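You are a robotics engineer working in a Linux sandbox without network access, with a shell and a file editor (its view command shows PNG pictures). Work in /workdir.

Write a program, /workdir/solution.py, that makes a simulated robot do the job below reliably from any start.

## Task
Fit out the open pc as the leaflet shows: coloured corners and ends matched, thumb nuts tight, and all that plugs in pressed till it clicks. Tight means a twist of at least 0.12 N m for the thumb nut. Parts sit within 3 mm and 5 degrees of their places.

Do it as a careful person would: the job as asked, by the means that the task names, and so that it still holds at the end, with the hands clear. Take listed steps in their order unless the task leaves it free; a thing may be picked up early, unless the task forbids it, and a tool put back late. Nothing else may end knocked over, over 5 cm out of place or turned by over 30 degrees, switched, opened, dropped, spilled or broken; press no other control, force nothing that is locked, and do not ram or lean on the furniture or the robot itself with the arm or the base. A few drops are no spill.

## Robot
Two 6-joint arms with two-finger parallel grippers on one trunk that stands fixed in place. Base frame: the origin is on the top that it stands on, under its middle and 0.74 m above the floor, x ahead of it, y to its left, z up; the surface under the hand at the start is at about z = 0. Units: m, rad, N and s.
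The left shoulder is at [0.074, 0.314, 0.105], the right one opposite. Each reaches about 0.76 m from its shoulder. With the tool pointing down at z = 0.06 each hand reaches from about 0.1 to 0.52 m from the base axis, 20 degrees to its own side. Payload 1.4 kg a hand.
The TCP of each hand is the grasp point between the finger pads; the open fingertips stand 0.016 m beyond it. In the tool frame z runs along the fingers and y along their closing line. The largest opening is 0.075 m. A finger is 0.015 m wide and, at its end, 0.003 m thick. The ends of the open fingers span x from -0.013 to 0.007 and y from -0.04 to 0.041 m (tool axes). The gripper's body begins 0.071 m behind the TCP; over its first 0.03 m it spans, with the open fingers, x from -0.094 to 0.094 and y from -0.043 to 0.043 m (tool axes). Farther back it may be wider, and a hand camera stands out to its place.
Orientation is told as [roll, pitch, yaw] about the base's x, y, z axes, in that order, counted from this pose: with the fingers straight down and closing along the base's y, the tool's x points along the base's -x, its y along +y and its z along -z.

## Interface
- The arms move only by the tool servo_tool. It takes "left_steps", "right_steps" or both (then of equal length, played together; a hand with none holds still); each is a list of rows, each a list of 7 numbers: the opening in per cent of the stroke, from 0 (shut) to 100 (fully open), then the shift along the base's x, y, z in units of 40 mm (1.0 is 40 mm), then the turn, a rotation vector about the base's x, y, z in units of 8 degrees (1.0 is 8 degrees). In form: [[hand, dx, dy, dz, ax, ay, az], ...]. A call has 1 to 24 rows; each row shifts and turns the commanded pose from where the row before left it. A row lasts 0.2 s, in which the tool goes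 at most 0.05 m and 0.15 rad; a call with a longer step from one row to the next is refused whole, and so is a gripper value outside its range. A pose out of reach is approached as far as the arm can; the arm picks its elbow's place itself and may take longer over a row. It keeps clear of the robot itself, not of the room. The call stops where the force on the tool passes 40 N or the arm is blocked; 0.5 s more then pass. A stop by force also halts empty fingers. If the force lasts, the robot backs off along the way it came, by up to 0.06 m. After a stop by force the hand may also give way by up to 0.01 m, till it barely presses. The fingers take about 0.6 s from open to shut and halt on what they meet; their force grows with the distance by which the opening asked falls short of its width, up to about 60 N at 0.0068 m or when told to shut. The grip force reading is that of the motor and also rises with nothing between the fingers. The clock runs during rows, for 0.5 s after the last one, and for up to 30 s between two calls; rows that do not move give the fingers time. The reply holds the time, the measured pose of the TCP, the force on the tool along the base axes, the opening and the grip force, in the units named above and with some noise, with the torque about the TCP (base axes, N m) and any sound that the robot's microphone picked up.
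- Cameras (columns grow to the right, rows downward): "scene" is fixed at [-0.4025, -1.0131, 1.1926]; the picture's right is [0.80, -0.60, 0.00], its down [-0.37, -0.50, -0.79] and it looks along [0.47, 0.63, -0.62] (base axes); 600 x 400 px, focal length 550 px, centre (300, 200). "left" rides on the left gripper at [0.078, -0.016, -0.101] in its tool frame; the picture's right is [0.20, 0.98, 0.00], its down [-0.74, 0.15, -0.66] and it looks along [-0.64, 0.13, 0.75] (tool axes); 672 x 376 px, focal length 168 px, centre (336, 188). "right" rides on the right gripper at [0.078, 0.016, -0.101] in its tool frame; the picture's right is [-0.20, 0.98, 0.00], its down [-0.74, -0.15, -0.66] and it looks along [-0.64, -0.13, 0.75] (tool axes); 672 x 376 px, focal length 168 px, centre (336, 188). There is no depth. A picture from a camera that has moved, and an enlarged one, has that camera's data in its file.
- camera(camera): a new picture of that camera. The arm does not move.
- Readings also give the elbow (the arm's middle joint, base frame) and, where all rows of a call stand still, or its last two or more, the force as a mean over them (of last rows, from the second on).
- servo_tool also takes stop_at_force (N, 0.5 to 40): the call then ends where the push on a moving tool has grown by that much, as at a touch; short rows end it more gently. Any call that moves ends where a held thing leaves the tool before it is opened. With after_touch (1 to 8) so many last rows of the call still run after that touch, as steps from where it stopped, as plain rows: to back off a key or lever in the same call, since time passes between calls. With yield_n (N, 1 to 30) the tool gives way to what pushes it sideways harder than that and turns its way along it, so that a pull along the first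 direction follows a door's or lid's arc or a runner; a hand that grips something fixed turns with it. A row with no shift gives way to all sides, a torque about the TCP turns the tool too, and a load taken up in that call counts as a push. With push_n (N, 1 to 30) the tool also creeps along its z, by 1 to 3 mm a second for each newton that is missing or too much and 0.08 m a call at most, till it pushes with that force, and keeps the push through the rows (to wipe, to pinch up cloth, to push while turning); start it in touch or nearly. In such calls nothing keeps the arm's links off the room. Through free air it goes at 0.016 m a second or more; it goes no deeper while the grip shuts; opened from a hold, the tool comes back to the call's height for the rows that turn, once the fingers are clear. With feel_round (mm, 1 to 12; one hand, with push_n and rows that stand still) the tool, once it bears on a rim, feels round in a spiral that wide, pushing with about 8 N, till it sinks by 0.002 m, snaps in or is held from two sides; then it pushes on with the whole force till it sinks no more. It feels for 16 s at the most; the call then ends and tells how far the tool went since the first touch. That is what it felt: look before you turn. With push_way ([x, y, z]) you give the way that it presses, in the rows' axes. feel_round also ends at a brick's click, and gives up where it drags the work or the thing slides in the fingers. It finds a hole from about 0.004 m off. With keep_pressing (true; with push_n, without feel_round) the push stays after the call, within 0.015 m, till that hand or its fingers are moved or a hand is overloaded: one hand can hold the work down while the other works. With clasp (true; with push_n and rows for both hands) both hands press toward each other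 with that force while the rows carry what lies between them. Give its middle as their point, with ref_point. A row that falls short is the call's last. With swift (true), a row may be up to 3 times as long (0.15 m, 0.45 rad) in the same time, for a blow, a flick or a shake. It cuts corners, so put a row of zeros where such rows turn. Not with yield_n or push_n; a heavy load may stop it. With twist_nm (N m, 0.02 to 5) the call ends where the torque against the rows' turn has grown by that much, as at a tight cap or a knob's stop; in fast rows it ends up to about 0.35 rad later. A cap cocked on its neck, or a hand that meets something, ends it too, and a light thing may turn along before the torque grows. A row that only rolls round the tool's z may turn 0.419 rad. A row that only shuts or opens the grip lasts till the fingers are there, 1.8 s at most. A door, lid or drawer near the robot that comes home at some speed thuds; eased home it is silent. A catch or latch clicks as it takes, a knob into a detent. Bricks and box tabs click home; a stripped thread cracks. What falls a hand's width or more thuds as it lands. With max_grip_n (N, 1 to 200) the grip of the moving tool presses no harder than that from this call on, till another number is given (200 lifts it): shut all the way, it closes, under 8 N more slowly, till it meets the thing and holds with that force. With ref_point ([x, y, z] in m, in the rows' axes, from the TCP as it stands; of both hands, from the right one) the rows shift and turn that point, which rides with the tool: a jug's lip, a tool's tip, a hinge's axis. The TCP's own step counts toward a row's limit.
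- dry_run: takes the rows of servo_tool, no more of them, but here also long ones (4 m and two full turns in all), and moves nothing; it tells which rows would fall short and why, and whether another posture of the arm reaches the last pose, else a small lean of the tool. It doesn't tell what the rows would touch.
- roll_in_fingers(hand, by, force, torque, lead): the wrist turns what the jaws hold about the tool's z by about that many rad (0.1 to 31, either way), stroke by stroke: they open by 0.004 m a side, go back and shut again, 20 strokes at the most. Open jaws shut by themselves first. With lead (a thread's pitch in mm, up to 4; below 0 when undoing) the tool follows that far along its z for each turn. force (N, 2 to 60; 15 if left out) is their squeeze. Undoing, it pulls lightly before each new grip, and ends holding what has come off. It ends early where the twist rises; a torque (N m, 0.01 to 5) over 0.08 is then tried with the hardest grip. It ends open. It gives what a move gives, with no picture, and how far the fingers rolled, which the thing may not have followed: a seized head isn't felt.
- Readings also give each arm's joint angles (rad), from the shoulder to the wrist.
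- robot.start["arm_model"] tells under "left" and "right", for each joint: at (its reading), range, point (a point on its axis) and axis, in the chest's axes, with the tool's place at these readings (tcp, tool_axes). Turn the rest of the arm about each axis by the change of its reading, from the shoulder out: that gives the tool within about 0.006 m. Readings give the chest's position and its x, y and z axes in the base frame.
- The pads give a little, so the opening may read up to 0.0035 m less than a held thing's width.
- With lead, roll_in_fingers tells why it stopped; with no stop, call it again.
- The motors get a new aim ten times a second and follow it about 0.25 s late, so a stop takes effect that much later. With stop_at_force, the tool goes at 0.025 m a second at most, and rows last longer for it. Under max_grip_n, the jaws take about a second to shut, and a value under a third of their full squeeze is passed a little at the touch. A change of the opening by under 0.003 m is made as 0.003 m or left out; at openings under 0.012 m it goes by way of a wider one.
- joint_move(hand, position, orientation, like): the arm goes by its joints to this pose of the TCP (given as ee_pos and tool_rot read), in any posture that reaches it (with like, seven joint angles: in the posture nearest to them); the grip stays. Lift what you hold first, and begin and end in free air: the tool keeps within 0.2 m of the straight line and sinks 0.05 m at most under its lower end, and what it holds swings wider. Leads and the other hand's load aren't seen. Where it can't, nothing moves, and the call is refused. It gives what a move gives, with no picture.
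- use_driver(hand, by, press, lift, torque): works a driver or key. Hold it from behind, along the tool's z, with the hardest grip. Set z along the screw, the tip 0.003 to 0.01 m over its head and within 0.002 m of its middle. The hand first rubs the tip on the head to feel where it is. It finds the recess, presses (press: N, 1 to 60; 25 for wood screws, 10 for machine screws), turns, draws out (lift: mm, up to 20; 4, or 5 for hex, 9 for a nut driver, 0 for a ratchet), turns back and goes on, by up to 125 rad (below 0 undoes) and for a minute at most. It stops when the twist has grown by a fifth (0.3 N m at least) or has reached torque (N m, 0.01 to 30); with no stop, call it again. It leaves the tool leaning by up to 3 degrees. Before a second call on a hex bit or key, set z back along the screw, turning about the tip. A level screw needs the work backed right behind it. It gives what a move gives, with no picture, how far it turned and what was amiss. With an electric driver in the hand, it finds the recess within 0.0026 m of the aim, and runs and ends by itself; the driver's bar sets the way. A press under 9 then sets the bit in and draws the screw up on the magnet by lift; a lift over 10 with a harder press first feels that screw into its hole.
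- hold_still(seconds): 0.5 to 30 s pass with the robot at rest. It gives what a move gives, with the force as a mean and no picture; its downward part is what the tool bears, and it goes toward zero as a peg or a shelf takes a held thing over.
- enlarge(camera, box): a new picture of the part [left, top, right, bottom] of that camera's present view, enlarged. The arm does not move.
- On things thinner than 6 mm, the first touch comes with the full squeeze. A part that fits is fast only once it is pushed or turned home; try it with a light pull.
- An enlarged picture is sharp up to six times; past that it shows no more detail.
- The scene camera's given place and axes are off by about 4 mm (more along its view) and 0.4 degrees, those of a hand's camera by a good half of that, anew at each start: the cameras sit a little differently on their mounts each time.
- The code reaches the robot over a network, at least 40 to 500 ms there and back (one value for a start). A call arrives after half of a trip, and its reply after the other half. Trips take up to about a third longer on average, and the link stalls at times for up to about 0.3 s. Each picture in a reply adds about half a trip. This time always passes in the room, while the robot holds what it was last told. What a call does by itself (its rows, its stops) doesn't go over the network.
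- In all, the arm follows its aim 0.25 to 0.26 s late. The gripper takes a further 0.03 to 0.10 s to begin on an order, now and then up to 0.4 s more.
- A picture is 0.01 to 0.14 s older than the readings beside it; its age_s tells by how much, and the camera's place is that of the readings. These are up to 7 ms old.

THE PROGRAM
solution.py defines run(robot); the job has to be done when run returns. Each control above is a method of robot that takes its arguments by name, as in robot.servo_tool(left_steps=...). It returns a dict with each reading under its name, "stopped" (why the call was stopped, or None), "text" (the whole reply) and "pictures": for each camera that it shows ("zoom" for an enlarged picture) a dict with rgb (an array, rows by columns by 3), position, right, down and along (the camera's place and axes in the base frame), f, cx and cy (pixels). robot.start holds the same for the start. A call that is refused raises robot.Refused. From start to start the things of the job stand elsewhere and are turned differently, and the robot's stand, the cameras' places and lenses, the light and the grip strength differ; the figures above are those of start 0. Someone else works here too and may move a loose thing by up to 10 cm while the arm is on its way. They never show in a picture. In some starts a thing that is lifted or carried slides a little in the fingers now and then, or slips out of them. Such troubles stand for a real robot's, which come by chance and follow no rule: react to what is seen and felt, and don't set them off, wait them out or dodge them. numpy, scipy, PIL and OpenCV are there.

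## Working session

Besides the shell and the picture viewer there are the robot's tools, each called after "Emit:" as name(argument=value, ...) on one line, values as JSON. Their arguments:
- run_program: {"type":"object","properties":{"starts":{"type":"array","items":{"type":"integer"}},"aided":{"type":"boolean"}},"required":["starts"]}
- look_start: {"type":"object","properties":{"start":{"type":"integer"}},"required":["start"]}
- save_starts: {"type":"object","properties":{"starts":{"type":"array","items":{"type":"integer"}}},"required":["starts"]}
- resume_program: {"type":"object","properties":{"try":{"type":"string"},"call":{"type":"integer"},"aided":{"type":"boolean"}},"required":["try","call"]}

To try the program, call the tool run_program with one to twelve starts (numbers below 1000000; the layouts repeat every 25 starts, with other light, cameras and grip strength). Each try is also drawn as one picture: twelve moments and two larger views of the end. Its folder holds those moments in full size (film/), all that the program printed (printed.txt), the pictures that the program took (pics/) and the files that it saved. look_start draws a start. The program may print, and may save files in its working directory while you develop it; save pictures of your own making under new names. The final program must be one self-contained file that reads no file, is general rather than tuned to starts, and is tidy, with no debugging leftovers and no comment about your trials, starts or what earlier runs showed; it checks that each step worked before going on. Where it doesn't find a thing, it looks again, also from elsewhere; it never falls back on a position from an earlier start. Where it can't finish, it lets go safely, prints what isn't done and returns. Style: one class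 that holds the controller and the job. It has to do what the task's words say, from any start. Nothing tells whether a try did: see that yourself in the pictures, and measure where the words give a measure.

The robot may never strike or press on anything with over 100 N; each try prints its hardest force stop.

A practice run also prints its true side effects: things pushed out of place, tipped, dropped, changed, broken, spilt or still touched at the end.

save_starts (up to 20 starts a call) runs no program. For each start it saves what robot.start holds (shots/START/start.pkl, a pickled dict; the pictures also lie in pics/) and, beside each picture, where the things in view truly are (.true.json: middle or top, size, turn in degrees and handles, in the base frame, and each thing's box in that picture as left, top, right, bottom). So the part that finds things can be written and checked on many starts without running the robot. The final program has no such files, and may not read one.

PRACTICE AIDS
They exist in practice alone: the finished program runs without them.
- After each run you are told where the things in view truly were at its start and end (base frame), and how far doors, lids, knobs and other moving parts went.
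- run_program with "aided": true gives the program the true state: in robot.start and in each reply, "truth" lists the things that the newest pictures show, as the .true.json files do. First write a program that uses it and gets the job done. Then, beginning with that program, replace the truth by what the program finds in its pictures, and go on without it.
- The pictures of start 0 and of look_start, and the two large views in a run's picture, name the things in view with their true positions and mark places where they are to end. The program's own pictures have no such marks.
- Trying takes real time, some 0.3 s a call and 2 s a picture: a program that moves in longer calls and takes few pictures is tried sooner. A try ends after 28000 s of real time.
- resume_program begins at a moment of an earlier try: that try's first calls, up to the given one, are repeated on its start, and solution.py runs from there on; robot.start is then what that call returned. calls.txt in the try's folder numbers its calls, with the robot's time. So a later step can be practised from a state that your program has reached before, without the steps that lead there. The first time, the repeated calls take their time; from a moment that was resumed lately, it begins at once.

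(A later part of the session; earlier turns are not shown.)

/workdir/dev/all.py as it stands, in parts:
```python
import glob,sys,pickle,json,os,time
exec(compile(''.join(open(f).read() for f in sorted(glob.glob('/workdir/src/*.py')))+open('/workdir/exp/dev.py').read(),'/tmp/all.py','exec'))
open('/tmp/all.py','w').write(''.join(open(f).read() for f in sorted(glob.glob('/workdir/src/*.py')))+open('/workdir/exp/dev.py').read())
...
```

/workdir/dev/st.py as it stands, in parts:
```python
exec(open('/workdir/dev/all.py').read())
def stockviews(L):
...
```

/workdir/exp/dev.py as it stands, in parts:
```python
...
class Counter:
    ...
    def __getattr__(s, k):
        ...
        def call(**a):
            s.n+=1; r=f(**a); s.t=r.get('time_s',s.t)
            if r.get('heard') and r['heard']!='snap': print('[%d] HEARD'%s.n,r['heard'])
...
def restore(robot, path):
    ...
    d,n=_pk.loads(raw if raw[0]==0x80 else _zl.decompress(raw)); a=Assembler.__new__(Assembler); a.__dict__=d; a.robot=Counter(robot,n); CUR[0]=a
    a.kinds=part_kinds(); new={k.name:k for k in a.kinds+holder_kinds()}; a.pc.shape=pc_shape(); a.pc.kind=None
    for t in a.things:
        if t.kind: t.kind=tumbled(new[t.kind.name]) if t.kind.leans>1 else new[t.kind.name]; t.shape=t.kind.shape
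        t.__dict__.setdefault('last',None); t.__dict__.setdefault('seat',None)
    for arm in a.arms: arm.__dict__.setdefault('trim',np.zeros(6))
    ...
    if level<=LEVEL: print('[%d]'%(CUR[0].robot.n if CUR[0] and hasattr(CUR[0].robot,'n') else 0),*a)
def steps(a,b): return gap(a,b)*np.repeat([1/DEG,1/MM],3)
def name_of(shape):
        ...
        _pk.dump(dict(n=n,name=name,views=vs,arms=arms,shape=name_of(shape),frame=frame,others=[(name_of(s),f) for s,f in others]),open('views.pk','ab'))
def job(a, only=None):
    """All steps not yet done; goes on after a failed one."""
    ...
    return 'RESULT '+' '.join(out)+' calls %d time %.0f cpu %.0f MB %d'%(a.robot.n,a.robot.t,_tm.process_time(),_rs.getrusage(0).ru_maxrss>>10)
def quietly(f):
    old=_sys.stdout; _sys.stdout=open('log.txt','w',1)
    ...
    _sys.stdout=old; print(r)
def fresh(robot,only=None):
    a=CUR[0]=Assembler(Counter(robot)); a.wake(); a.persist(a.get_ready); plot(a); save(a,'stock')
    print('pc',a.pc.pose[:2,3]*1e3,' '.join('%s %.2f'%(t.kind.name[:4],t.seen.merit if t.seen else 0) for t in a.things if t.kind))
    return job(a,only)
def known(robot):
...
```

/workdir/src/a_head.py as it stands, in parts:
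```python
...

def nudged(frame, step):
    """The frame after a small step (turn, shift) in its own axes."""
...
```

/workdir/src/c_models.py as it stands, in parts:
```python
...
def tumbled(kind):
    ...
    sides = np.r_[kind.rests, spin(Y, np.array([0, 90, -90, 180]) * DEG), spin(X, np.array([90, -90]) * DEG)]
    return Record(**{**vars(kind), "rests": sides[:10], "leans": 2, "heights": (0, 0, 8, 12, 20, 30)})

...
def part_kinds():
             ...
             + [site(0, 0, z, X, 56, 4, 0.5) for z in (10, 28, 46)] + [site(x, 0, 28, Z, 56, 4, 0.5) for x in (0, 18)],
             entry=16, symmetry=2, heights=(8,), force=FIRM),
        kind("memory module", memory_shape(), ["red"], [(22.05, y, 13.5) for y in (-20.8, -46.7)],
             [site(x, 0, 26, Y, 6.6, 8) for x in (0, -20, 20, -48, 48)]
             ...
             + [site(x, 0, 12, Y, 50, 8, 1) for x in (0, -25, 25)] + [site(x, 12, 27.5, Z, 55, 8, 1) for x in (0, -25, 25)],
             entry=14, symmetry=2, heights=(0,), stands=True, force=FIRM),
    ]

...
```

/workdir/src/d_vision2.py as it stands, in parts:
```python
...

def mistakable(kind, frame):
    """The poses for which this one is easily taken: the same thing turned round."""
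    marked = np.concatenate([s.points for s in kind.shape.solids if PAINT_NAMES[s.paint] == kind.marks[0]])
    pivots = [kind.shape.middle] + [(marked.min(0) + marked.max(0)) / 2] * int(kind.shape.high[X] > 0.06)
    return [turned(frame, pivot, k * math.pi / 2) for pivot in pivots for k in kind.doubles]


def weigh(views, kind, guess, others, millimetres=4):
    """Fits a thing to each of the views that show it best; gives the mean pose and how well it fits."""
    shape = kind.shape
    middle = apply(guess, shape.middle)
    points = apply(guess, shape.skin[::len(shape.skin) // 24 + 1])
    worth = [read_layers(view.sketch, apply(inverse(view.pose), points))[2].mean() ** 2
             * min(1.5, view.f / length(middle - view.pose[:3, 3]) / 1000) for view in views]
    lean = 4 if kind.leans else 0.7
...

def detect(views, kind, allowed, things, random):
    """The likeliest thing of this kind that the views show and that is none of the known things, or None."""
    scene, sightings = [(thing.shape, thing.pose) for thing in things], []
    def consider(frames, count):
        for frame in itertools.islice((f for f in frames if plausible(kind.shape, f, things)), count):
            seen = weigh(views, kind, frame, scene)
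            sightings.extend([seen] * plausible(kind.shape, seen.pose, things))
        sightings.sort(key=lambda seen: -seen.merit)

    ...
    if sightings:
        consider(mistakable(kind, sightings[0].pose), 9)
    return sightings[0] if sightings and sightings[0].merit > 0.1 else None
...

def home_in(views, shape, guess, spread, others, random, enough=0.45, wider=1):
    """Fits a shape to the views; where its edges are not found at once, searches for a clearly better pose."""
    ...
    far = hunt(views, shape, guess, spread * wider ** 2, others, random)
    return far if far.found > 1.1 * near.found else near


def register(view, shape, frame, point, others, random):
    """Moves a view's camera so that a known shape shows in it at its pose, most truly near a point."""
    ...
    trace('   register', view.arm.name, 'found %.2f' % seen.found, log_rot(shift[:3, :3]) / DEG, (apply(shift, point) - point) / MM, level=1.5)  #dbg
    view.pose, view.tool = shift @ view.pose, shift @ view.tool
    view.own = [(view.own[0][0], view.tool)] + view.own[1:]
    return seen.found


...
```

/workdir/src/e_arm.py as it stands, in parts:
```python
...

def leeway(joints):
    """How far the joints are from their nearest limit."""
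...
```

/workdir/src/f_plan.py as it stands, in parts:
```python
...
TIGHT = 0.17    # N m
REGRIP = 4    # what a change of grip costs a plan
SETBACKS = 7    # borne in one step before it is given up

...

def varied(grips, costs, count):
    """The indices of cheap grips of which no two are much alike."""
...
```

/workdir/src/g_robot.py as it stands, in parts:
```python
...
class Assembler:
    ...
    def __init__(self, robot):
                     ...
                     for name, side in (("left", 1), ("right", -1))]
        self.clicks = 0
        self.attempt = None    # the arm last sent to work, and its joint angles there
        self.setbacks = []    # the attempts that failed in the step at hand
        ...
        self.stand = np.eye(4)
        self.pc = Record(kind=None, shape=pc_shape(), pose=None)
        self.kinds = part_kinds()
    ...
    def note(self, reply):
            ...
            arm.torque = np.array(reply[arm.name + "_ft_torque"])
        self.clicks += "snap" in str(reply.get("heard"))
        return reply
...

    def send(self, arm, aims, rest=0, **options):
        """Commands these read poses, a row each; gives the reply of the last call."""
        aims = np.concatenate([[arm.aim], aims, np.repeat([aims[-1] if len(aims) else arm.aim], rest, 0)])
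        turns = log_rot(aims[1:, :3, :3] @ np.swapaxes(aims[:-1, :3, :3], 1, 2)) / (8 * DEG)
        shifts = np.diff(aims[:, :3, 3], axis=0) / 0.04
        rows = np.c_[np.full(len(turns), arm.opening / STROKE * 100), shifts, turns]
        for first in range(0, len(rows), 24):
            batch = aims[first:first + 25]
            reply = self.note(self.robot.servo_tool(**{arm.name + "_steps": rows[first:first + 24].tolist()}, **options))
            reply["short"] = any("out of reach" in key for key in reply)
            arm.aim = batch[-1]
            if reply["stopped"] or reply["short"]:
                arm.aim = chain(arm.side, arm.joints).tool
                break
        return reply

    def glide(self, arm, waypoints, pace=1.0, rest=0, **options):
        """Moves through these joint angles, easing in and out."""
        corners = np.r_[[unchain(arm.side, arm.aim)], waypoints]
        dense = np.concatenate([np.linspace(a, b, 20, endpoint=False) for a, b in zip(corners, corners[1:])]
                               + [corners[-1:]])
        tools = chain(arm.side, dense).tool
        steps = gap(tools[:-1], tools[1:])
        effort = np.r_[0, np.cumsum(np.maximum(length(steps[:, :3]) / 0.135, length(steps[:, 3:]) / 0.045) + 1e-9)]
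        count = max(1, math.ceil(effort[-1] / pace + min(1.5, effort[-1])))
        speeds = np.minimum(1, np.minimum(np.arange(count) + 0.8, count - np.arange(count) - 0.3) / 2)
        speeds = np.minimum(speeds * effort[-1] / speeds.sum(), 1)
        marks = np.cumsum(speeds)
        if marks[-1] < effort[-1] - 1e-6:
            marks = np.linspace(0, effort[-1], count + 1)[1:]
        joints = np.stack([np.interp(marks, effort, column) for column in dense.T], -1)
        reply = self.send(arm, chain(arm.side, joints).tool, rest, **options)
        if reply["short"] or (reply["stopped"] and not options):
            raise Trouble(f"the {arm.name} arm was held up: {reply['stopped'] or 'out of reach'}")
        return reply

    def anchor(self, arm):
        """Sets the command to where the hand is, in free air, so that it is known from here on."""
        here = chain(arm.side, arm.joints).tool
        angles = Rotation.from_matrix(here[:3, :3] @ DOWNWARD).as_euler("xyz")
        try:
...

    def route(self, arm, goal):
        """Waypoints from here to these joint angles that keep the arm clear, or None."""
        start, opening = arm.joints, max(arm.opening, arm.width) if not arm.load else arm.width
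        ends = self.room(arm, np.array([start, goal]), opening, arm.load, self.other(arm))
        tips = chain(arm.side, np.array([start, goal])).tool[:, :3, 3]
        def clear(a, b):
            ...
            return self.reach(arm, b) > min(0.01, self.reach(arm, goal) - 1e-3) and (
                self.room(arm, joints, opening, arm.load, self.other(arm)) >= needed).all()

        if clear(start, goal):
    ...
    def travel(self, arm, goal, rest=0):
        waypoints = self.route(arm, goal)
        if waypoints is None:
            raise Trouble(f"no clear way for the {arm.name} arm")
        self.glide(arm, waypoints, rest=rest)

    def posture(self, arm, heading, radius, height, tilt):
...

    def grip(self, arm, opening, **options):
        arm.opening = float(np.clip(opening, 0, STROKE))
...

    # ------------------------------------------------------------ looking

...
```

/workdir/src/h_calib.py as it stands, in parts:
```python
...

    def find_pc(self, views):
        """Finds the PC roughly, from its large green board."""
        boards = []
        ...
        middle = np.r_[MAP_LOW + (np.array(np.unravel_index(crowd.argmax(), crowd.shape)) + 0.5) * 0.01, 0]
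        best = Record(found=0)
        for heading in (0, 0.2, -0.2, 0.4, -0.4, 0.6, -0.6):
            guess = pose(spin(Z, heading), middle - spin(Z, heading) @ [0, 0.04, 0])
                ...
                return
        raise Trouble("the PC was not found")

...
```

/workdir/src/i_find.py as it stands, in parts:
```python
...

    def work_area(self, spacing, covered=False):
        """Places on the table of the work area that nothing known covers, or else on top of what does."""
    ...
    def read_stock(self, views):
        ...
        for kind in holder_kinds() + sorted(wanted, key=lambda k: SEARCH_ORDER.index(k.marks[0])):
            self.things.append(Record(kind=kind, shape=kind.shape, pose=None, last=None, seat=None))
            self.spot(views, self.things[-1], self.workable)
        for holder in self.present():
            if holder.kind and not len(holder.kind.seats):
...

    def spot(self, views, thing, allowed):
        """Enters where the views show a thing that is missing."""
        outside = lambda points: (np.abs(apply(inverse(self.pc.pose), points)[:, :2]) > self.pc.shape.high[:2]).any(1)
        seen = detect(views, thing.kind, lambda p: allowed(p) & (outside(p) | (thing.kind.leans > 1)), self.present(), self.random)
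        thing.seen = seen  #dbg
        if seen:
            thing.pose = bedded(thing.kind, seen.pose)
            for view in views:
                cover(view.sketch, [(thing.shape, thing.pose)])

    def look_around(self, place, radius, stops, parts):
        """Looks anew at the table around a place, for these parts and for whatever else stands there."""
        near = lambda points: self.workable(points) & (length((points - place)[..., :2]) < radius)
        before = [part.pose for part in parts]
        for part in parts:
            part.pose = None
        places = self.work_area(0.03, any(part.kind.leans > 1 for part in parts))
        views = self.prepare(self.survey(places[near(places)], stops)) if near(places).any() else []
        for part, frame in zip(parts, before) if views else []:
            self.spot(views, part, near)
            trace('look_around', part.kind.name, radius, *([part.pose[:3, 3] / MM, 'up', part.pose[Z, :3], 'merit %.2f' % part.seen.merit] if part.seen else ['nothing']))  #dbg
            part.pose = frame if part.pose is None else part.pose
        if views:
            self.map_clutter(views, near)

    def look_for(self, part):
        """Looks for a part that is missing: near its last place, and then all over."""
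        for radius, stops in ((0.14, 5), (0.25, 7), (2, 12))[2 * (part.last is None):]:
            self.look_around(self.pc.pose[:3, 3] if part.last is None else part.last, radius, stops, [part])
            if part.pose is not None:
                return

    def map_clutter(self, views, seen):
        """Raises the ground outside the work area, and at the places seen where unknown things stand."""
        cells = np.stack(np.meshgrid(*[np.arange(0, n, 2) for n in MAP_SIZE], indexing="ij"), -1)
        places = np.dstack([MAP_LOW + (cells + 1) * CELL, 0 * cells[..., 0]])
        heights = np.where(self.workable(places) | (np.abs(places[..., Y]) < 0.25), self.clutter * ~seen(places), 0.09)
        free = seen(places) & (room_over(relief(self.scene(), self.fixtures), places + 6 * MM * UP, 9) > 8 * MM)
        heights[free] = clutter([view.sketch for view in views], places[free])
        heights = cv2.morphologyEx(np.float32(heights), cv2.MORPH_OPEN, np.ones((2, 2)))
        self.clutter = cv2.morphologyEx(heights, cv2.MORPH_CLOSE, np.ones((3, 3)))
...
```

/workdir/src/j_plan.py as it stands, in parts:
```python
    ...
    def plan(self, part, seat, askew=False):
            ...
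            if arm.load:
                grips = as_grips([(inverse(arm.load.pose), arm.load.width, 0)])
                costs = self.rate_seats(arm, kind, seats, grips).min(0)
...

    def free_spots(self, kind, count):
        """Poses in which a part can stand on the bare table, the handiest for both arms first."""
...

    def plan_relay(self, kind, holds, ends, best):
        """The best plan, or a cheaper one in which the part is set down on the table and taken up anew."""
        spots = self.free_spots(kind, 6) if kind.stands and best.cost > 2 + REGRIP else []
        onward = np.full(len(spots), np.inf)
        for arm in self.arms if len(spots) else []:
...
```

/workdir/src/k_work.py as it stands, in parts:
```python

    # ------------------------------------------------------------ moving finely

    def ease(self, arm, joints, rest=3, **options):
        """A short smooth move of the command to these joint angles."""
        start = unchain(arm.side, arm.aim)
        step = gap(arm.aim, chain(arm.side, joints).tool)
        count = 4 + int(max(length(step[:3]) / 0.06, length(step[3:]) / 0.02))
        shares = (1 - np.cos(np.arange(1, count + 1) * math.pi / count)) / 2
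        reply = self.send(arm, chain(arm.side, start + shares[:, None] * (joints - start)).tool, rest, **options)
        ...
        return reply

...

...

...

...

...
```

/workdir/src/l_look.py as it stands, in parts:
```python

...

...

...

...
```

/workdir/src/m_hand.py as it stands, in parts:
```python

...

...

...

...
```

```bash
cd /workdir; cp -r src src_c7; sed -n 1,27p src/h_calib.py; sed -n '/^def fit(/,/^def settle/p' src/d_vision.py | head -42
```

```text
    # ------------------------------------------------------------ getting to know the robot and the room

    def wake(self):
        """Lifts both hands away from the table and learns how their cameras sit and see."""
        self.chart()
        for arm in self.arms:
            ready = self.posture(arm, 0, 0.24, 0.24, 0.45)
            self.glide(arm, [arm.joints + [0, -0.3, 0.2, 0, 0, 0], ready])
            self.anchor(arm)
            self.note(self.robot.hold_still(seconds=1.0))
            whole = self.robot.camera(camera=arm.name)["pictures"][arm.name]
            arm.given_mount = arm.mount = inverse(chain(arm.side, arm.joints).tool) @ camera_pose(whole)

    def sweep(self, arm, headings):
        """Pictures of the table from a ring of high postures; they also tell its colour."""
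        views = []
        for heading in headings:
            self.travel(arm, self.posture(arm, heading, 0.24, 0.24, 0.45), rest=1)
            views += self.panorama(arm)
        self.park(arm)
        arm.white = table_colour(views)
        return [Record(**{**vars(view), "white": arm.white}) for view in views]

    def panorama(self, arm):
        return [self.picture(arm, arm.lens.size * [column, 0.25], 2) for column in (0.28, 0.72)]

def fit(views, shape, guess, spread, others=(), rounds=3, most=400):
    """Lays a shape's edges on those of the views.

    guess is its pose and spread the covariance of a step from there; others are shapes with poses
    that may hide it or lie behind it. Gives the pose, what the views tell of it, and the share of
    its edges that were found."""
    prior = np.linalg.inv(spread)
    frame, unsure = guess, spread
    out = Record(pose=guess, information=np.zeros((6, 6)), found=0.0, count=0)
    for turn in range(rounds):
        rows, offsets, merits = [], [], []
        for view in views:
            to_camera = inverse(view.pose)
            scene = [(s, to_camera @ f) for s, f in [(shape, frame), *view.own, *others]]
            marks = outline(view, scene, most)
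            if len(marks.edge) < 6:
                continue
            motion = edge_motion(view, scene[0][1], marks)
            sway = np.sqrt(np.einsum("ni,ij,nj->n", motion, unsure, motion))
            reach = int(np.clip(2.5 * np.percentile(sway, 80) + 3, 6, 70))
            offset, merit = find_edges(view, marks, reach, 6)
            rows.append(motion)
            offsets.append(offset)
            merits.append(merit)
        if not rows:
            return out
        motion, offset, merit = np.concatenate(rows), np.concatenate(offsets), np.concatenate(merits)
        step, information, found = settle(motion, offset, merit, prior, gap(guess, frame), unsure, turn == 0)
        frame = nudged(frame, step)
        out = Record(pose=frame, information=information, found=found, count=len(motion))
        if turn > 0 and np.abs(motion @ step).max() < 1.0:
            break
        moved = np.outer(step, step) * 0.1
        unsure = np.linalg.inv(prior + information / 25) + moved
    return out


def settle(motion, offset, merit, prior, drift, unsure, search):
```

```bash
cd /workdir; cat > /tmp/e1.py <<'E'
import sys; sys.path.insert(0,'/workdir/dev')
from ed import *
sub('e_arm.py','''def leeway(joints):''','''def lead_of(side, joints, force, torque):
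    """How far the command leads the joints, as told by the force and torque reckoned from the motors."""
    links = chain(side, joints)
    return -(links.axes * (np.cross(links.tool[:3, 3] - links.points, force) + torque)).sum(-1) / STIFFNESS


def leeway(joints):''')
between('g_robot.py','    def send(','    def anchor(','''    def send(self, arm, aims, rest=0, **options):
        """Commands these read poses, a row each; gives the reply of the last call."""
        aims = np.concatenate([[arm.aim], aims, np.repeat([aims[-1] if len(aims) else arm.aim], rest, 0)])
        turns = log_rot(aims[1:, :3, :3] @ np.swapaxes(aims[:-1, :3, :3], 1, 2)) / (8 * DEG)
        shifts = np.diff(aims[:, :3, 3], axis=0) / 0.04
        rows = np.c_[np.full(len(turns), arm.opening / STROKE * 100), shifts, turns]
        for first in range(0, len(rows), 24):
            reply = self.note(self.robot.servo_tool(**{arm.name + "_steps": rows[first:first + 24].tolist()}, **options))
            arm.aim = aims[first:first + 25][-1]
            audit(arm, reply)  #dbg
            reply["halt"] = reply["stopped"] or next((key for key in reply if "out of reach" in key), None)
            if reply["halt"]:
                arm.aim = chain(arm.side, arm.joints + lead_of(arm.side, arm.joints, arm.force, arm.torque)).tool
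                break
        if arm.load and "left the tool" in str(reply["halt"]):
            self.miss_load(arm)
        return reply

    def unhindered(self, arm, reply):
        if reply["halt"]:
            raise Trouble(f"the {arm.name} arm was held up ({reply['halt']})")

    def paced(self, arm, waypoints, pace=1.0):
        """Read poses, a row each, that lead through these joint angles, easing in and out."""
        corners = np.r_[[unchain(arm.side, arm.aim)], waypoints]
        dense = np.concatenate([np.linspace(a, b, 20, endpoint=False) for a, b in zip(corners, corners[1:])]
                               + [corners[-1:]])
        tools = chain(arm.side, dense).tool
        steps = gap(tools[:-1], tools[1:])
        effort = np.r_[0, np.cumsum(np.maximum(length(steps[:, :3]) / 0.145, length(steps[:, 3:]) / 0.045) + 1e-9)]
        count = max(1, math.ceil(effort[-1] / pace + min(1.5, effort[-1])))
        speeds = np.minimum(1, np.minimum(np.arange(count) + 0.8, count - np.arange(count) - 0.3) / 2)
        speeds = np.minimum(speeds * effort[-1] / speeds.sum(), 1)
        marks = np.cumsum(speeds)
        if marks[-1] < effort[-1] - 1e-6:
            marks = np.linspace(0, effort[-1], count + 1)[1:]
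        return chain(arm.side, np.stack([np.interp(marks, effort, column) for column in dense.T], -1)).tool

    def glide(self, arm, waypoints, pace=1.0, rest=0):
        self.unhindered(arm, self.send(arm, self.paced(arm, waypoints, pace), rest))

''')
between('g_robot.py','    def route(','        ends = self.room','''    def room_for(self, arm, joints):
        """The room that the arm, as it now is, would have at each row of joints."""
        opening = arm.width if arm.load else max(arm.opening, arm.width)
        return self.room(arm, joints, opening, arm.load, self.other(arm))

    def headroom(self, arm, tool):
        """The upward shift from this pose of the tool that gives the arm room to move about."""
        shifts = np.arange(0, 0.08, 0.01)[:, None] * UP
        joints = self.solve(arm, shifted(tool, shifts))
        room = self.room_for(arm, joints)
        open_way = np.minimum.accumulate((self.reach(arm, joints) > 0.025) & (room > min(room[0], 5 * MM) - 2 * MM))
        return shifts[np.where(open_way, np.minimum(room, 0.02) - 0.05 * shifts[:, Z], -1).argmax()]

    def route(self, arm, goal):
        """Waypoints from here to these joint angles that keep the arm clear, or None."""
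        start = arm.joints
''')
sub('g_robot.py','ends = self.room(arm, np.array([start, goal]), opening, arm.load, self.other(arm))','ends = self.room_for(arm, np.array([start, goal]))')
sub('g_robot.py','''(
                self.room(arm, joints, opening, arm.load, self.other(arm)) >= needed).all()''','''(self.room_for(arm, joints) >= needed).all()''')
sub('g_robot.py','''        waypoints = self.route(arm, goal)
        if waypoints is None:
            raise Trouble(f"no clear way for the {arm.name} arm")
        self.glide(arm, waypoints, rest=rest)
''','''        self.withdraw(arm, self.headroom(arm, self.tool(arm)))
        waypoints = self.route(arm, goal)
        if waypoints is None:
            raise Trouble(f"there is no clear way for the {arm.name} arm")
        self.glide(arm, waypoints, rest=rest)
        arm.trim = np.zeros(6)
''')
between('g_robot.py','    def grip(','    # ------------------------------------------------------------ looking','''    def grip(self, arm, opening):
        arm.opening = float(np.clip(opening, 0, STROKE))
        self.send(arm, np.zeros((0, 4, 4)), 1)

''')
sub('g_robot.py','''        self.clicks += "snap" in str(reply.get("heard"))''','''        self.clicks += str(reply.get("heard")).count("snap") - str(reply.get("heard")).count("pop")''')
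sub('g_robot.py','''        self.clicks = 0
''','''        self.clicks = 0    # heard so far, less the pops of what came out again
''')
open('/workdir/src/k_work.py','w').write('''
    # ------------------------------------------------------------ moving finely

    def ease(self, arm, joints, rest=3):
        """A short smooth move of the command to these joint angles."""
        start = unchain(arm.side, arm.aim)
        step = gap(arm.aim, chain(arm.side, joints).tool)
        count = 4 + int(max(length(step[:3]) / 0.06, length(step[3:]) / 0.02))
        shares = (1 - np.cos(np.arange(1, count + 1) * math.pi / count)) / 2
        return self.send(arm, chain(arm.side, start + shares[:, None] * (joints - start)).tool, rest)

    def learn(self, arm, tool):
        """Learns by how much the joints trail on their way to this pose; gives what is left to go."""
        arm.trim = np.clip(arm.trim + 0.8 * (self.solve(arm, tool) - arm.joints - arm.play), -0.1, 0.1)
        here = self.tool(arm)
        trace('   step z %.1f left' % (here[2, 3] / MM), (tool - here)[:3, 3] / MM, 'rot', gap(here, tool)[:3] / DEG, 'F', arm.force, 'lead', (unchain(arm.side, arm.aim) - arm.joints) * 1e3, level=2)  #dbg
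        return Record(shift=(tool - here)[:3, 3], turn=length(gap(here, tool)[:3]))

    def step_to(self, arm, tool):
        self.unhindered(arm, self.ease(arm, self.solve(arm, tool) + arm.trim))
        return self.learn(arm, tool)

    def strain(self, arm, way):
        """The force with which the hand pushes this way, beyond what friction may take."""
        here = self.tool(arm)
        slope = (self.solve(arm, shifted(here, MM * way)) - self.solve(arm, here)) / MM
        return (STIFFNESS * (unchain(arm.side, arm.aim) - arm.joints)) @ slope - FRICTION @ np.abs(slope)

    def relax(self, arm):
        """Takes the push off the hand and leaves it where it is."""
        arm.trim = np.zeros(6)
        self.ease(arm, arm.joints, 2)

    def steer(self, arm, tool, within, weights=1):
        """Brings the tool to this pose in free air."""
        for _ in range(7):
            left = self.step_to(arm, tool)
            if length(left.shift * weights) < within and left.turn < 12 * within:
                break

    def creep(self, arm, tool, stride):
        """Goes straight to this pose step by step; gives how far short of it something stopped the hand."""
        start = self.tool(arm)[:3, 3]
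        way, distance = unit(tool[:3, 3] - start), length(tool[:3, 3] - start)
        left, stalls = distance, 0
        for _ in range(int(distance / stride) + 10):
            before = left
            self.step_to(arm, shifted(tool, -way * max(left - stride, 0)))
            left, strain = (tool[:3, 3] - self.tool(arm)[:3, 3]) @ way, self.strain(arm, way)
            stalls = (stalls + 1 + (strain > 4)) * (before - left < 0.4 * stride and strain > 1)
            if left < 0.6 * MM or stalls > 1:
                break
        return left

    def press(self, arm, most, aside, clicks):
        """Presses the held part down ever harder, and with a force aside, till more clicks are heard or the force is at its most."""
        joints = arm.joints
        lean = lambda force: self.ease(arm, joints + deflection(arm.side, joints, force), 2)
        for force in (8, 16, 22, 27, 31, 35, 38, 41, 44, 47, 50):
            halted = lean(aside - force * UP)["halt"]
            trace('   press', force, 'moved', (self.tool(arm) - self.links(arm, joints).tool)[:3, 3] / MM, 'F', arm.force, level=1.5)  #dbg
            if halted or self.clicks > clicks or arm.force[Z] > most or force > 1.4 * most:
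                break
        trace('pressed', force, 'F', arm.force, 'click' if self.clicks > clicks else 'silent')  #dbg
        if force > 8:
            lean(-3 * UP)
        self.relax(arm)

    def withdraw(self, arm, shift, rest=0):
        """Moves the hand straight by this shift, as far as the arm reaches."""
        joints = self.solve(arm, shifted(self.tool(arm), np.linspace(0, 1, 9)[1:, None] * shift))
        trim = FRICTION / STIFFNESS * np.tanh((joints[-1] - arm.joints) / 0.02)
        if arm.load:
            trim += deflection(arm.side, arm.joints, 1.5 * UP)
        joints = joints[np.minimum.accumulate(self.reach(arm, joints + trim) > 0.005)]
        if len(joints) and length(shift) > MM:
            arm.trim = trim
            self.glide(arm, joints + trim, 0.3, rest)

    def go_near(self, arm, tool):
        """Brings the tool to this pose by a clear way, at last from above, and lets it settle there."""
        self.attempt = arm, self.solve(arm, tool)
        if np.abs(self.solve(arm, tool) - arm.joints).max() > 0.12:
            above = shifted(tool, self.headroom(arm, tool))
            self.travel(arm, self.solve(arm, above))
            if above[Z, 3] > tool[Z, 3]:
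                self.steer(arm, above, 4 * MM, [1, 1, 0.3])
        self.steer(arm, tool, 3 * MM)
''')
E
python3 /tmp/e1.py; grep -n "options\|\"short\"" src/*.py | grep -v "options +=\|options\]\|in options\|options =\|options\[" | cut -c1-140
```

```text
src/g_robot.py:120:    def send(self, arm, aims, rest=0, **options):
src/g_robot.py:127:            reply = self.note(self.robot.servo_tool(**{arm.name + "_steps": rows[first:first + 24].tolist()}, **options))
```

```bash
cd /workdir; cat > /tmp/e2.py <<'E'
import sys; sys.path.insert(0,'/workdir/dev')
from ed import *
open('/workdir/src/l_look.py','w').write('''
    # ------------------------------------------------------------ looking closely

    def look_over(self, arm, shape, frame, spare):
        return self.look_at(arm, apply(frame, shape.bulk[0].points), spare)

    def post_witness(self, arm, shape, frame):
        """Brings the other hand to where its camera sees a shape from the side; gives a list of the hands that see it."""
        other, links = self.other(arm), self.links(arm, arm.joints)
        points = apply(frame, shape.skin[::len(shape.skin) // 20 + 1])
        middle = points.mean(0)
        joints = self.viewpoints(other, np.tile(middle, (6000, 1)), (0.18, 0.55), 0.35 if middle[Z] < 0.1 else -0.2)[:400]
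        sights = (self.links(other, joints).tool @ other.mount)[:, :3, 3] - middle
        lines = points + np.geomspace(0.008, 0.16, 8)[:, None, None, None] * unit(sights)[:, None]
        free = (room_over(self.levels, lines) >= 0) & (room_along(*links.points[2:4], lines) > 0.04)
        free &= room_beside(hand_solids(arm.side, round(arm.width, 3)), apply(inverse(links.tool), lines)) > 0
        parallax = length(np.cross(unit(sights), unit((links.tool @ arm.mount)[:3, 3] - middle)))
        worth = free.all(0).mean(1) * parallax * (0.7 + np.abs(unit(sights) @ links.tool[:3, Y]))
        options = joints[np.argsort(-worth / np.maximum(length(sights), 0.28))[:80]]
        for goal in options[self.room_for(other, options) > 0.04][:4] if len(options) else []:
            waypoints = self.route(other, goal)
            if waypoints:
                self.glide(other, waypoints, rest=3)
                return [arm, other]
        trace('NO WITNESS', len(joints))  #dbg
        return [arm]

    def inspect(self, arm, part):
        """Tells from close by where a resting part is; gives how far that is from where it was thought to be."""
        kind, before = part.kind, part.pose
        view, = self.prepare([self.look_over(arm, part.shape, part.pose, 0.02)], [part])
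        others = self.scene([part])
        rest = lambda frame: bedded(kind, frame, view.pose[:3, 3])
        best = weigh([view], kind, rest(before), others)
        rivals = [weigh([view], kind, rest(frame), others) for frame in mistakable(kind, before)]
        if best.merit < 0.3:
            near = lambda points: length(points - apply(before, part.shape.middle)) < 0.04
            rivals.append(detect([view], kind, near, self.present([part]), self.random) or best)
        best = max([best] + [seen for seen in rivals if seen.merit > 1.07 * best.merit], key=lambda seen: seen.merit)
        trace('inspect', kind.name, 'found %.2f look %.2f' % (best.found, best.look), steps(before, best.pose), 'at', best.pose[:3, 3] / MM, 'rivals', ' '.join('%.2f' % (r.merit / (best.merit + 1e-6)) for r in rivals))  #dbg
        shot([view], part.shape, best.pose, others, 'inspect')  #dbg
        if best.merit < 0.13:
            self.lose(part, "is not where it was", doubted=True)
        part.pose = aligned(kind, rest(best.pose), before)
        return length(apply(part.pose, part.shape.skin) - apply(before, part.shape.skin)).max()

    def lose(self, part, why, doubted=False):
        """Strikes off a part's pose, so that it will be looked for, lying any way up."""
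        part.last, part.pose, part.seat = apply(part.pose, part.shape.middle), None, None
        part.kind, part.misses = tumbled(part.kind), 0
        part.doubted += [part.last] * doubted
        raise Trouble(f"the {part.kind.name} {why}")

    def miss_load(self, arm):
        load, arm.load = arm.load, None
        load.part.pose = self.tool(arm) @ load.pose
        self.lose(load.part, "slipped out of the fingers")

    def feel_load(self, arm):
        """Checks that the part is still between the fingers; gives its pose."""
        if arm.load.width > THIN and arm.width < 0.6 * MM:
            self.miss_load(arm)
        arm.load.part.pose = self.tool(arm) @ arm.load.pose
        return arm.load.part.pose

    def fit_load(self, arm, views, others):
        """Tells from these views, its own hand's first, how a part sits in the fingers; gives how well it shows."""
        load, tool = arm.load, views[0].tool
        spread = about(pose(position=-PAD) @ load.pose, doubt([1, 3, 1], [2, 0.8, 2])) / (1 if len(views) > 1 else 6)
        seen = home_in(views, load.part.shape, tool @ load.pose, spread, others, self.random, 0.9, 4, 1.25 if load.sure else 1.1)
        trace('load', load.part.kind.name, 'views %d found %.2f width %.1f' % (len(views), seen.found, arm.width / MM), steps(pose(position=PAD), aligned(load.part.kind, inverse(tool) @ seen.pose, load.pose) @ inverse(load.pose) @ pose(position=PAD)))  #dbg
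        shot(views, load.part.shape, seen.pose, others, 'load')  #dbg
        if seen.found > 0.2:
            load.pose = aligned(load.part.kind, inverse(tool) @ seen.pose, load.pose)
            load.sure |= len(views) > 1
        return seen.found

    def check_load(self, arm, witness=False):
        """Looks how the part sits in the fingers, in free air; gives how well it shows."""
        shape, frame = arm.load.part.shape, self.feel_load(arm)
        hands = self.post_witness(arm, shape, frame) if witness else [arm]
        views = [self.look_over(arm, shape, self.feel_load(arm), 0.015)]
        for other in hands[1:]:
            fingers, tool = fingers_shape(round(arm.width, 4)), views[0].tool
            side = self.look_at(other, np.r_[apply(frame, shape.skin), apply(tool, fingers.skin)], 0.01)
            holder = side.own.pop(1)
            if register(side, fingers, tool, apply(tool, PAD), [(shape, frame)], self.random) > 0.2:
                side.own.append(holder)
                views.append(side)
        return self.fit_load(arm, views, [])

    def show_load(self, arm):
        """Holds the part up between the arms for a look from both."""
        options = self.solve(arm, meeting_poses(arm.side)[:600])
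        options = options[np.argsort(length(options - arm.joints))[:100]]
        self.travel(arm, options[np.minimum(self.room_for(arm, options), 0.06).argmax()])
        self.check_load(arm, witness=True)
        arm.load.sure = True

    def move_pc(self, frame):
        """Enters that the PC now stands at this pose, with all that is fitted in it."""
        trace('PC MOVED', steps(self.pc.pose, level(frame)))  #dbg
        shift = level(frame) @ inverse(self.pc.pose)
        for thing in [self.pc] + [thing for thing in self.things if thing.seat is not None]:
            thing.pose = shift @ thing.pose
        self.chart()

    def seat_views(self, hands, part, place):
        """Pictures of a part and its place in the PC from these hands, each laid onto what the part is fitted to."""
        base = next((t for t in self.things if t.kind and t.kind.name == part.kind.base), self.pc)
        points = np.r_[apply(part.pose, part.shape.skin), apply(self.pc.pose @ place, np.c_[0.05 * np.array(SIGNS), np.zeros(4)])]
        views = []
        for hand in hands:
            view, middle = self.look_at(hand, points, 0.008), apply(self.pc.pose, place[:3, 3])
            others, eye = self.scene([base, part]) + [(part.shape, part.pose)], view.pose
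            found = register(view, base.shape, base.pose, middle, others, self.random)
            shot([view], base.shape, base.pose, others, 'base')  #dbg
            drift = eye @ inverse(view.pose)
            if found > 0.2 and not views and length((apply(drift, middle) - middle)[:2]) > 4 * MM:
                before = self.pc.pose
                self.move_pc(drift @ before)
                move_view(view, self.pc.pose @ inverse(before))
            if found > 0.2:
                views.append(view)
            elif not views:
                self.pc.astray = True
                raise Trouble(f"the seat of the {part.kind.name} could not be made out")
        return views

    def as_read(self, view, place):
        """A place in the PC as the readings of the arm that took this view have it."""
        return self.links(view.arm, view.joints).tool @ inverse(view.tool) @ self.pc.pose @ place

    def sight_seat(self, hands, place):
        """Looks at the held part over its place; gives that as the first hand's readings have it."""
        arm = hands[0]
        self.feel_load(arm)
        views = self.seat_views(hands, arm.load.part, place)
        self.fit_load(arm, views, self.scene())
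        return self.as_read(views[0], place)

    def check_seated(self, hands, part, place):
        """Looks at a part that was let go in its place; tells by how much it stands too high."""
        views = self.seat_views(hands, part, place)
        others, shape, frame = self.scene([part]), part.shape, self.pc.pose @ place
        seen = home_in(views, shape, part.pose, about(pose(position=-shape.middle), doubt(1.5, 1.5)), others, self.random, 0.4, 4, 1.2)
        part.pose = aligned(part.kind, seen.pose, frame)
        off = gap(frame, part.pose)
        trace('seated', part.kind.name, 'views %d found %.2f' % (len(views), seen.found), steps(frame, part.pose))  #dbg
        shot(views, shape, part.pose, others, 'seated')  #dbg
        if seen.found < 0.15:
            self.lose(part, "is not to be seen in its seat")
        if length(off[3:5]) > 3.5 * MM or length(off[:2]) > part.kind.slant or off[5] > part.kind.proud + 2.2 * MM:
            part.kind, part.seat = tumbled(part.kind), None
            raise Trouble(f"the {part.kind.name} does not sit well")
        return off[5]
''')
open('/workdir/src/m_hand.py','w').write('''
    # ------------------------------------------------------------ handling the parts

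    def grasp(self, arm, part, grip):
        """Shuts the fingers and checks that the part is between them."""
        opening = arm.opening
        for _ in range(3):
            self.grip(arm, 0)
            if arm.width < grip.width:
                break
        trace('closed width %.1f for %.1f' % (arm.width / MM, grip.width / MM), level=1 if abs(arm.width - grip.width + MM) > MM else 2)  #dbg
        widest = max(grip.width + 2.5 * MM, grip.opening - 2 * SLACK + 2.5 * MM)
        if not max(grip.width - 5.5 * MM, 0.6 * MM if grip.width > THIN else -MM) < arm.width < widest:
            self.grip(arm, opening)
            self.miss(part, "was missed by the fingers")
        arm.load = Record(part=part, pose=inverse(grip.pose), width=grip.width, sure=False)

    def miss(self, part, why):
        """Gives up a try at a part; after two of them it is looked for anew."""
        part.misses += 1
        if part.misses > 1 and not any(arm.load for arm in self.arms):
            self.lose(part, why, doubted=True)
        raise Trouble(f"the {part.kind.name} {why}")

    def release(self, arm):
        load, arm.load = arm.load, None
        load.part.pose = self.tool(arm) @ load.pose
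        self.grip(arm, max(load.width, arm.width) + 2 * SLACK)

    def way_in(self, arm, part, tool):
        """The shift back from a grip on a part along which the open hand comes to it most freely."""
        upward = unit(UP - tool[:3, Y] * tool[Z, Y])
        ways = unit(np.array([upward, upward - tool[:3, Z], -tool[:3, Z]]))
        shifts = ways[:, None] * np.linspace(0.25, 1, 7)[:, None] * HOVER
        tools = shifted(tool, shifts.reshape(-1, 3))
        joints = self.solve(arm, tools)
        room = np.minimum(self.room(arm, joints, arm.opening),
                          room_to_hand(apply(inverse(tools) @ part.pose, part.kind.skin), arm.opening).min(1))
        reached = np.minimum.accumulate(self.reach(arm, joints).reshape(3, -1) > 0.015, 1)
        worth = np.minimum(np.minimum.accumulate(room.reshape(3, -1), 1), 3.5 * MM) + 0.1 * shifts[..., Z]
        return shifts.reshape(-1, 3)[np.where(reached, worth, -1).argmax()]

    def take(self, arm, part, grip):
        """Picks a part up, unless a close look shows it to lie otherwise."""
        self.chart()
        self.park(self.other(arm))
        self.grip(arm, grip.opening)
        self.chart(part)
        back = self.way_in(arm, part, part.pose @ grip.approach)
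        self.chart()
        self.go_near(arm, shifted(part.pose @ grip.approach, back))
        if self.inspect(arm, part) > 5 * MM:
            return
        self.chart(part)
        tool, lay = part.pose @ grip.approach, part.pose
        self.steer(arm, shifted(tool, 0.75 * back), 1.5 * MM)
        tips = apply(tool, [(x, y * arm.opening / 2, TIP) for x in (-0.006, 0.006) for y in (-1, 1)])
        beyond = 2.5 * MM * (room_over(self.levels, tips, 9).min() < 2.5 * MM and apply(lay, part.kind.skin)[:, Z].max() < tips[:, Z].min() + 0.012)
        if self.creep(arm, shifted(tool, -beyond * unit(back)), 8 * MM) > 3 * MM + beyond:
            self.miss(part, "could not be got at")
        if beyond:
            self.relax(arm)
        self.grasp(arm, part, grip)
        self.withdraw(arm, HOVER * UP, 3)
        if arm.width > grip.width + 1.5 * MM:
            arm.load.pose = inverse(grip.approach)
        found = self.check_load(arm)
        if grip.width <= THIN:
            view = self.look_over(arm, part.shape, lay, 0.02)
            if fit([view], part.shape, lay, doubt(1, 2), self.scene()).found > found:
                self.creep(arm, tool, 8 * MM)
                self.release(arm)
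                self.miss(part, "did not come up")
        part.misses = 0

    def set_down(self, arm, frame):
        """Stands the held part on the table."""
        self.chart()
        self.park(self.other(arm))
        self.go_near(arm, shifted(frame @ inverse(arm.load.pose), 0.5 * HOVER * UP))
        self.check_load(arm)
        if self.creep(arm, shifted(frame @ inverse(arm.load.pose), -4 * MM * UP), 5 * MM) > 11 * MM:
            raise Trouble(f"something lies where the {arm.load.part.kind.name} was to be set down")
        self.relax(arm)
        self.release(arm)
        self.withdraw(arm, HOVER * UP)

    def put_down(self, arm):
        """Lays the held part on the table, on a side of its own if the grip allows."""
        load, part = arm.load, arm.load.part
        self.chart()
        part.kind = tumbled(part.kind)
        hanging = spin(Y, np.array([-30, 0, 30]) * DEG) @ DOWNWARD @ load.pose[:3, :3]
        turns = spin(Z, np.arange(8)[:, None] * 45 * DEG) @ np.r_[part.kind.rests, hanging]
        points = apply(pose(turns.reshape(-1, 3, 3)), part.shape.skin)
        feet = np.c_[points.mean(1)[:, :2], points[..., Z].min(1)]
        spots = self.free_spots(length(part.shape.high - part.shape.low) / 2, 5, least=-1)
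        frames = pose(turns.reshape(-1, 3, 3), spots[:, None] - feet).reshape(-1, 4, 4)
        shaky = 10 * (np.arange(turns.shape[1]) >= len(part.kind.rests)) + 60 * np.ptp(points[:turns.shape[1], :, Z], axis=1)
        costs = self.rate_picks(arm, part.kind, frames, grip_of(load)).reshape(-1, len(shaky)) + shaky
        if np.isinf(costs.min()):
            raise Trouble(f"there is no place to put the {part.kind.name} down")
        self.set_down(arm, frames[costs.argmin()])

    def hand_over(self, giver, joints, grip):
        """Passes the held part to the other hand."""
        taker, part = self.other(giver), giver.load.part
        self.chart()
        self.park(taker)
        self.grip(taker, grip.opening)
        self.go_near(giver, self.links(giver, joints).tool)
        before = giver.load.pose
        self.check_load(giver, witness=True)
        if length(apply(giver.load.pose @ grip.pose, PAD) - apply(before @ grip.pose, PAD)) > 6 * MM:
            return
        frame = self.feel_load(giver)
        self.attempt = taker, self.solve(taker, frame @ grip.pose @ BACK)
        self.travel(*self.attempt)
        self.steer(taker, frame @ grip.pose @ BACK, 3 * MM)
        for back in (0.6, 0):
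            self.feel_load(giver)
            view = self.look_over(taker, part.shape, frame, 0.02)
            spread = about(pose(position=-part.shape.middle), doubt(0.6, 3 if back else 1.5))
            seen = home_in([view], part.shape, frame, spread, [], self.random, 0.3)
            trace('offer found %.2f' % seen.found, steps(frame, seen.pose))  #dbg
            shot([view], part.shape, seen.pose, [], 'offer')  #dbg
            frame = seen.pose if seen.found > 0.2 else frame
            if self.creep(taker, frame @ grip.pose @ pose(position=[0, 0, -back * HOVER]), 8 * MM) > 3 * MM:
                raise Trouble(f"the {taker.name} hand could not get at the {part.kind.name}")
        self.grasp(taker, part, grip)
        self.release(giver)
        self.withdraw(giver, -HOVER * self.tool(giver)[:3, Z])
        self.glide(giver, self.route(giver, self.parking(giver)) or [giver.joints])
        self.check_load(taker)

    def insert(self, arm, seat):
        """Brings the held part over its seat and fits it, unless a look shows that its grip won't do."""
        load, part, kind = arm.load, arm.load.part, arm.load.part.kind
        self.chart()
        self.park(self.other(arm))
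        costs = lambda: self.rate_seats(arm, kind, self.seat_poses(kind, seat), grip_of(load))[:, 0]
        turn = costs().argmin()
        place = pose(position=seat) @ kind.turns[turn]
        self.go_near(arm, holding(load, self.pc.pose @ place, kind.entry + 0.012))
        hands = self.post_witness(arm, part.shape, shifted(self.pc.pose @ place, kind.entry * UP))
        if len(hands) == 1 and not load.sure:
            return self.show_load(arm)
        seen = self.sight_seat(hands, place)
        if np.isinf(costs()[turn]):
            return
        self.steer(arm, holding(load, seen, kind.entry + 0.007), 1.5 * MM)
        clicks = self.clicks
        seen = self.push_home(hands, place)
        self.release(arm)
        part.pose = self.pc.pose @ place @ inverse(seen) @ part.pose
        self.withdraw(arm, 0.7 * HOVER * UP, 3)
        if kind.clicks and self.clicks <= clicks:
            self.lose(part, "came out again")
        height = 0 if kind.clicks else self.check_seated(hands, part, place)
        part.seat, part.pose = seat, shifted(self.pc.pose @ place, (height if kind.proud else 0) * UP)

    def push_home(self, hands, place):
        """Feels the held part into its place and presses it; gives the place as the hand's readings have it."""
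        arm, clicks = hands[0], self.clicks
        load, kind = arm.load, arm.load.part.kind
        seen, pecks, strays = self.sight_seat(hands, place), list(PECKS), 0
        aim = lambda: shifted(seen, seen[:3, :2] @ pecks[0])
        while pecks:
            self.steer(arm, holding(load, aim(), kind.entry + 0.003), 0.5 * MM, [1, 1, 0.25])
            self.creep(arm, holding(load, aim(), -3 * MM), 3 * MM)
            trace('touch', steps(seen, self.tool(arm) @ load.pose), 'F', arm.force, 'click' if self.clicks > clicks else '')  #dbg
            if self.clicks > clicks:
                self.relax(arm)
                return seen
            seen = self.sight_seat(hands, place)
            held = self.tool(arm) @ load.pose
            height, miss = apply(inverse(seen) @ held, load.part.shape.foot)[:, Z].max(), (aim() - held)[:3, 3] * [1, 1, 0]
            trace('  seen', steps(seen, held), 'height %.1f' % (height / MM), 'peck', pecks[0] / MM)  #dbg
            on_aim = length(miss) < (0.8 + 0.25 * strays) * MM
            shallow = height < kind.entry + 2.5 * MM < 0.011 and (kind.clicks or strays or len(pecks) < len(PECKS))
            if height < 0.65 * kind.entry + 0.2 * kind.proud or (on_aim and shallow):
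                self.press(arm, kind.force, 3 * miss / max(length(miss), 0.8 * MM), clicks)
                if self.clicks > clicks or not kind.clicks:
                    return seen
                on_aim = True
            else:
                self.relax(arm)
            pecks, strays = (pecks[1:], 0) if on_aim or strays > 2 else (pecks, strays + 1)
            self.withdraw(arm, (kind.entry + 4 * MM - min(height, kind.entry)) * UP, 2)
            if on_aim:
                seen = self.sight_seat(hands, place)
        raise Trouble(f"the {kind.name} does not go home")

    # ------------------------------------------------------------ the thumb nuts

    def plan_strokes(self, nut):
        """The arm that can turn a nut farthest in one grip, and the tool's poses on that stroke in the nut's axes."""
        self.chart(nut)
        turns = pose(spin(Z, np.arange(0, -360, -10) * DEG), [0, 0, 0.0295])
        best = Record(worth=0)
        for arm, tilt in itertools.product(self.arms, range(0, 41, 8)):
            grips = turns @ pose(spin(Y, -tilt * DEG) @ DOWNWARD) @ pose(position=[0, 0, -TIP])
            costs = self.rate(arm, self.pc.pose @ pose(position=nut.seat) @ grips, np.full(36, 0.022), 0.02)
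            order = np.roll(np.arange(36), -costs.argmax())
            run = max(np.split(order, np.nonzero(np.isinf(costs[order]))[0]), key=len)[1:]
            run = run[max(len(run) - 18, 0) // 2:][:18]
            worth = (len(run) - 1) * (1 - tilt / 55) - costs[run].mean() if len(run) > 3 else 0
            if worth > best.worth:
                best = Record(worth=worth, arm=arm, grips=grips[run])
        if best.worth == 0:
            raise Trouble("no way was found to turn the thumb nut")
        trace('strokes', best.arm.name, 'tilt %.0f' % (math.acos(-best.grips[0][Z, Z]) / DEG), 'run', len(best.grips))  #dbg
        return best.arm, best.grips

    def stroke(self, arm, tools, twist):
        """Grips a nut, turns it through these poses and goes back open; gives the angle and whether the twist stopped it."""
        start, joints = self.tool(arm), self.solve(arm, tools)
        if length((tools[0] - start)[:3, 3] * [1, 1, 0.7]) > 2.5 * MM:
            self.steer(arm, tools[0], 1.5 * MM, [1, 1, 0.6])
        leads = np.linspace(1, 1.5, len(joints))[:, None] * deflection(arm.side, joints, -2.5 * UP)
        leads[-1] = 0
        arm.opening = 0
        reply = self.send(arm, np.r_[[arm.aim], self.paced(arm, (joints + leads)[1:])], twist_nm=twist)
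        tight, width, end = "torque" in str(reply["halt"]), arm.width, self.tool(arm)
        reached = length(gap(tools, end)[:, :3]).argmin()
        trace('stroke %.0f' % (length(gap(start, end)[:3]) / DEG), 'w %.1f tq' % (width / MM), arm.torque[2] * 1e3, 'F', arm.force, (start - tools[0])[:3, 3] / MM, (end - tools[reached])[:3, 3] / MM, 'tight' if tight else reply['halt'] or '', level=1.5)  #dbg
        if not tight:
            self.unhindered(arm, reply)
        if abs(width - 0.0155) > 3 * MM:
            raise Trouble("the fingers missed the thumb nut")
        arm.opening = 0.033
        back = self.solve(arm, shifted(tools[reached::-1], np.minimum(np.arange(reached, -1, -1), 2)[:, None] * MM * UP))
        self.unhindered(arm, self.send(arm, np.r_[[arm.aim], self.paced(arm, back + arm.trim)], 1))
        if reached > 2:
            self.learn(arm, tools[0])
        return length(gap(start, end)[:3]), tight

    def tighten(self, nut):
        """Screws a nut down on its stud; tells whether it is tight."""
        arm, grips = self.plan_strokes(nut)
        place = pose(position=nut.seat)
        left = max(gap(self.pc.pose @ place, nut.pose)[5], 0)
        self.chart()
        self.park(self.other(arm))
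        self.grip(arm, 0.033)
        self.go_near(arm, shifted(self.pc.pose @ place @ grips[0], (left + 0.018) * UP))
        seen = self.as_read(self.seat_views([arm], nut, place)[0], place)
        tools = lambda: shifted(seen, max(left, 0) * UP) @ grips
        stops = 0
        try:
            if self.creep(arm, tools()[0], 8 * MM) > 4 * MM:
                raise Trouble("the fingers met something over the thumb nut")
            while stops < 2 and left > -3 * MM:
                angle, tight = self.stroke(arm, tools(), TIGHT if left > -MM else 0.8 * TIGHT)
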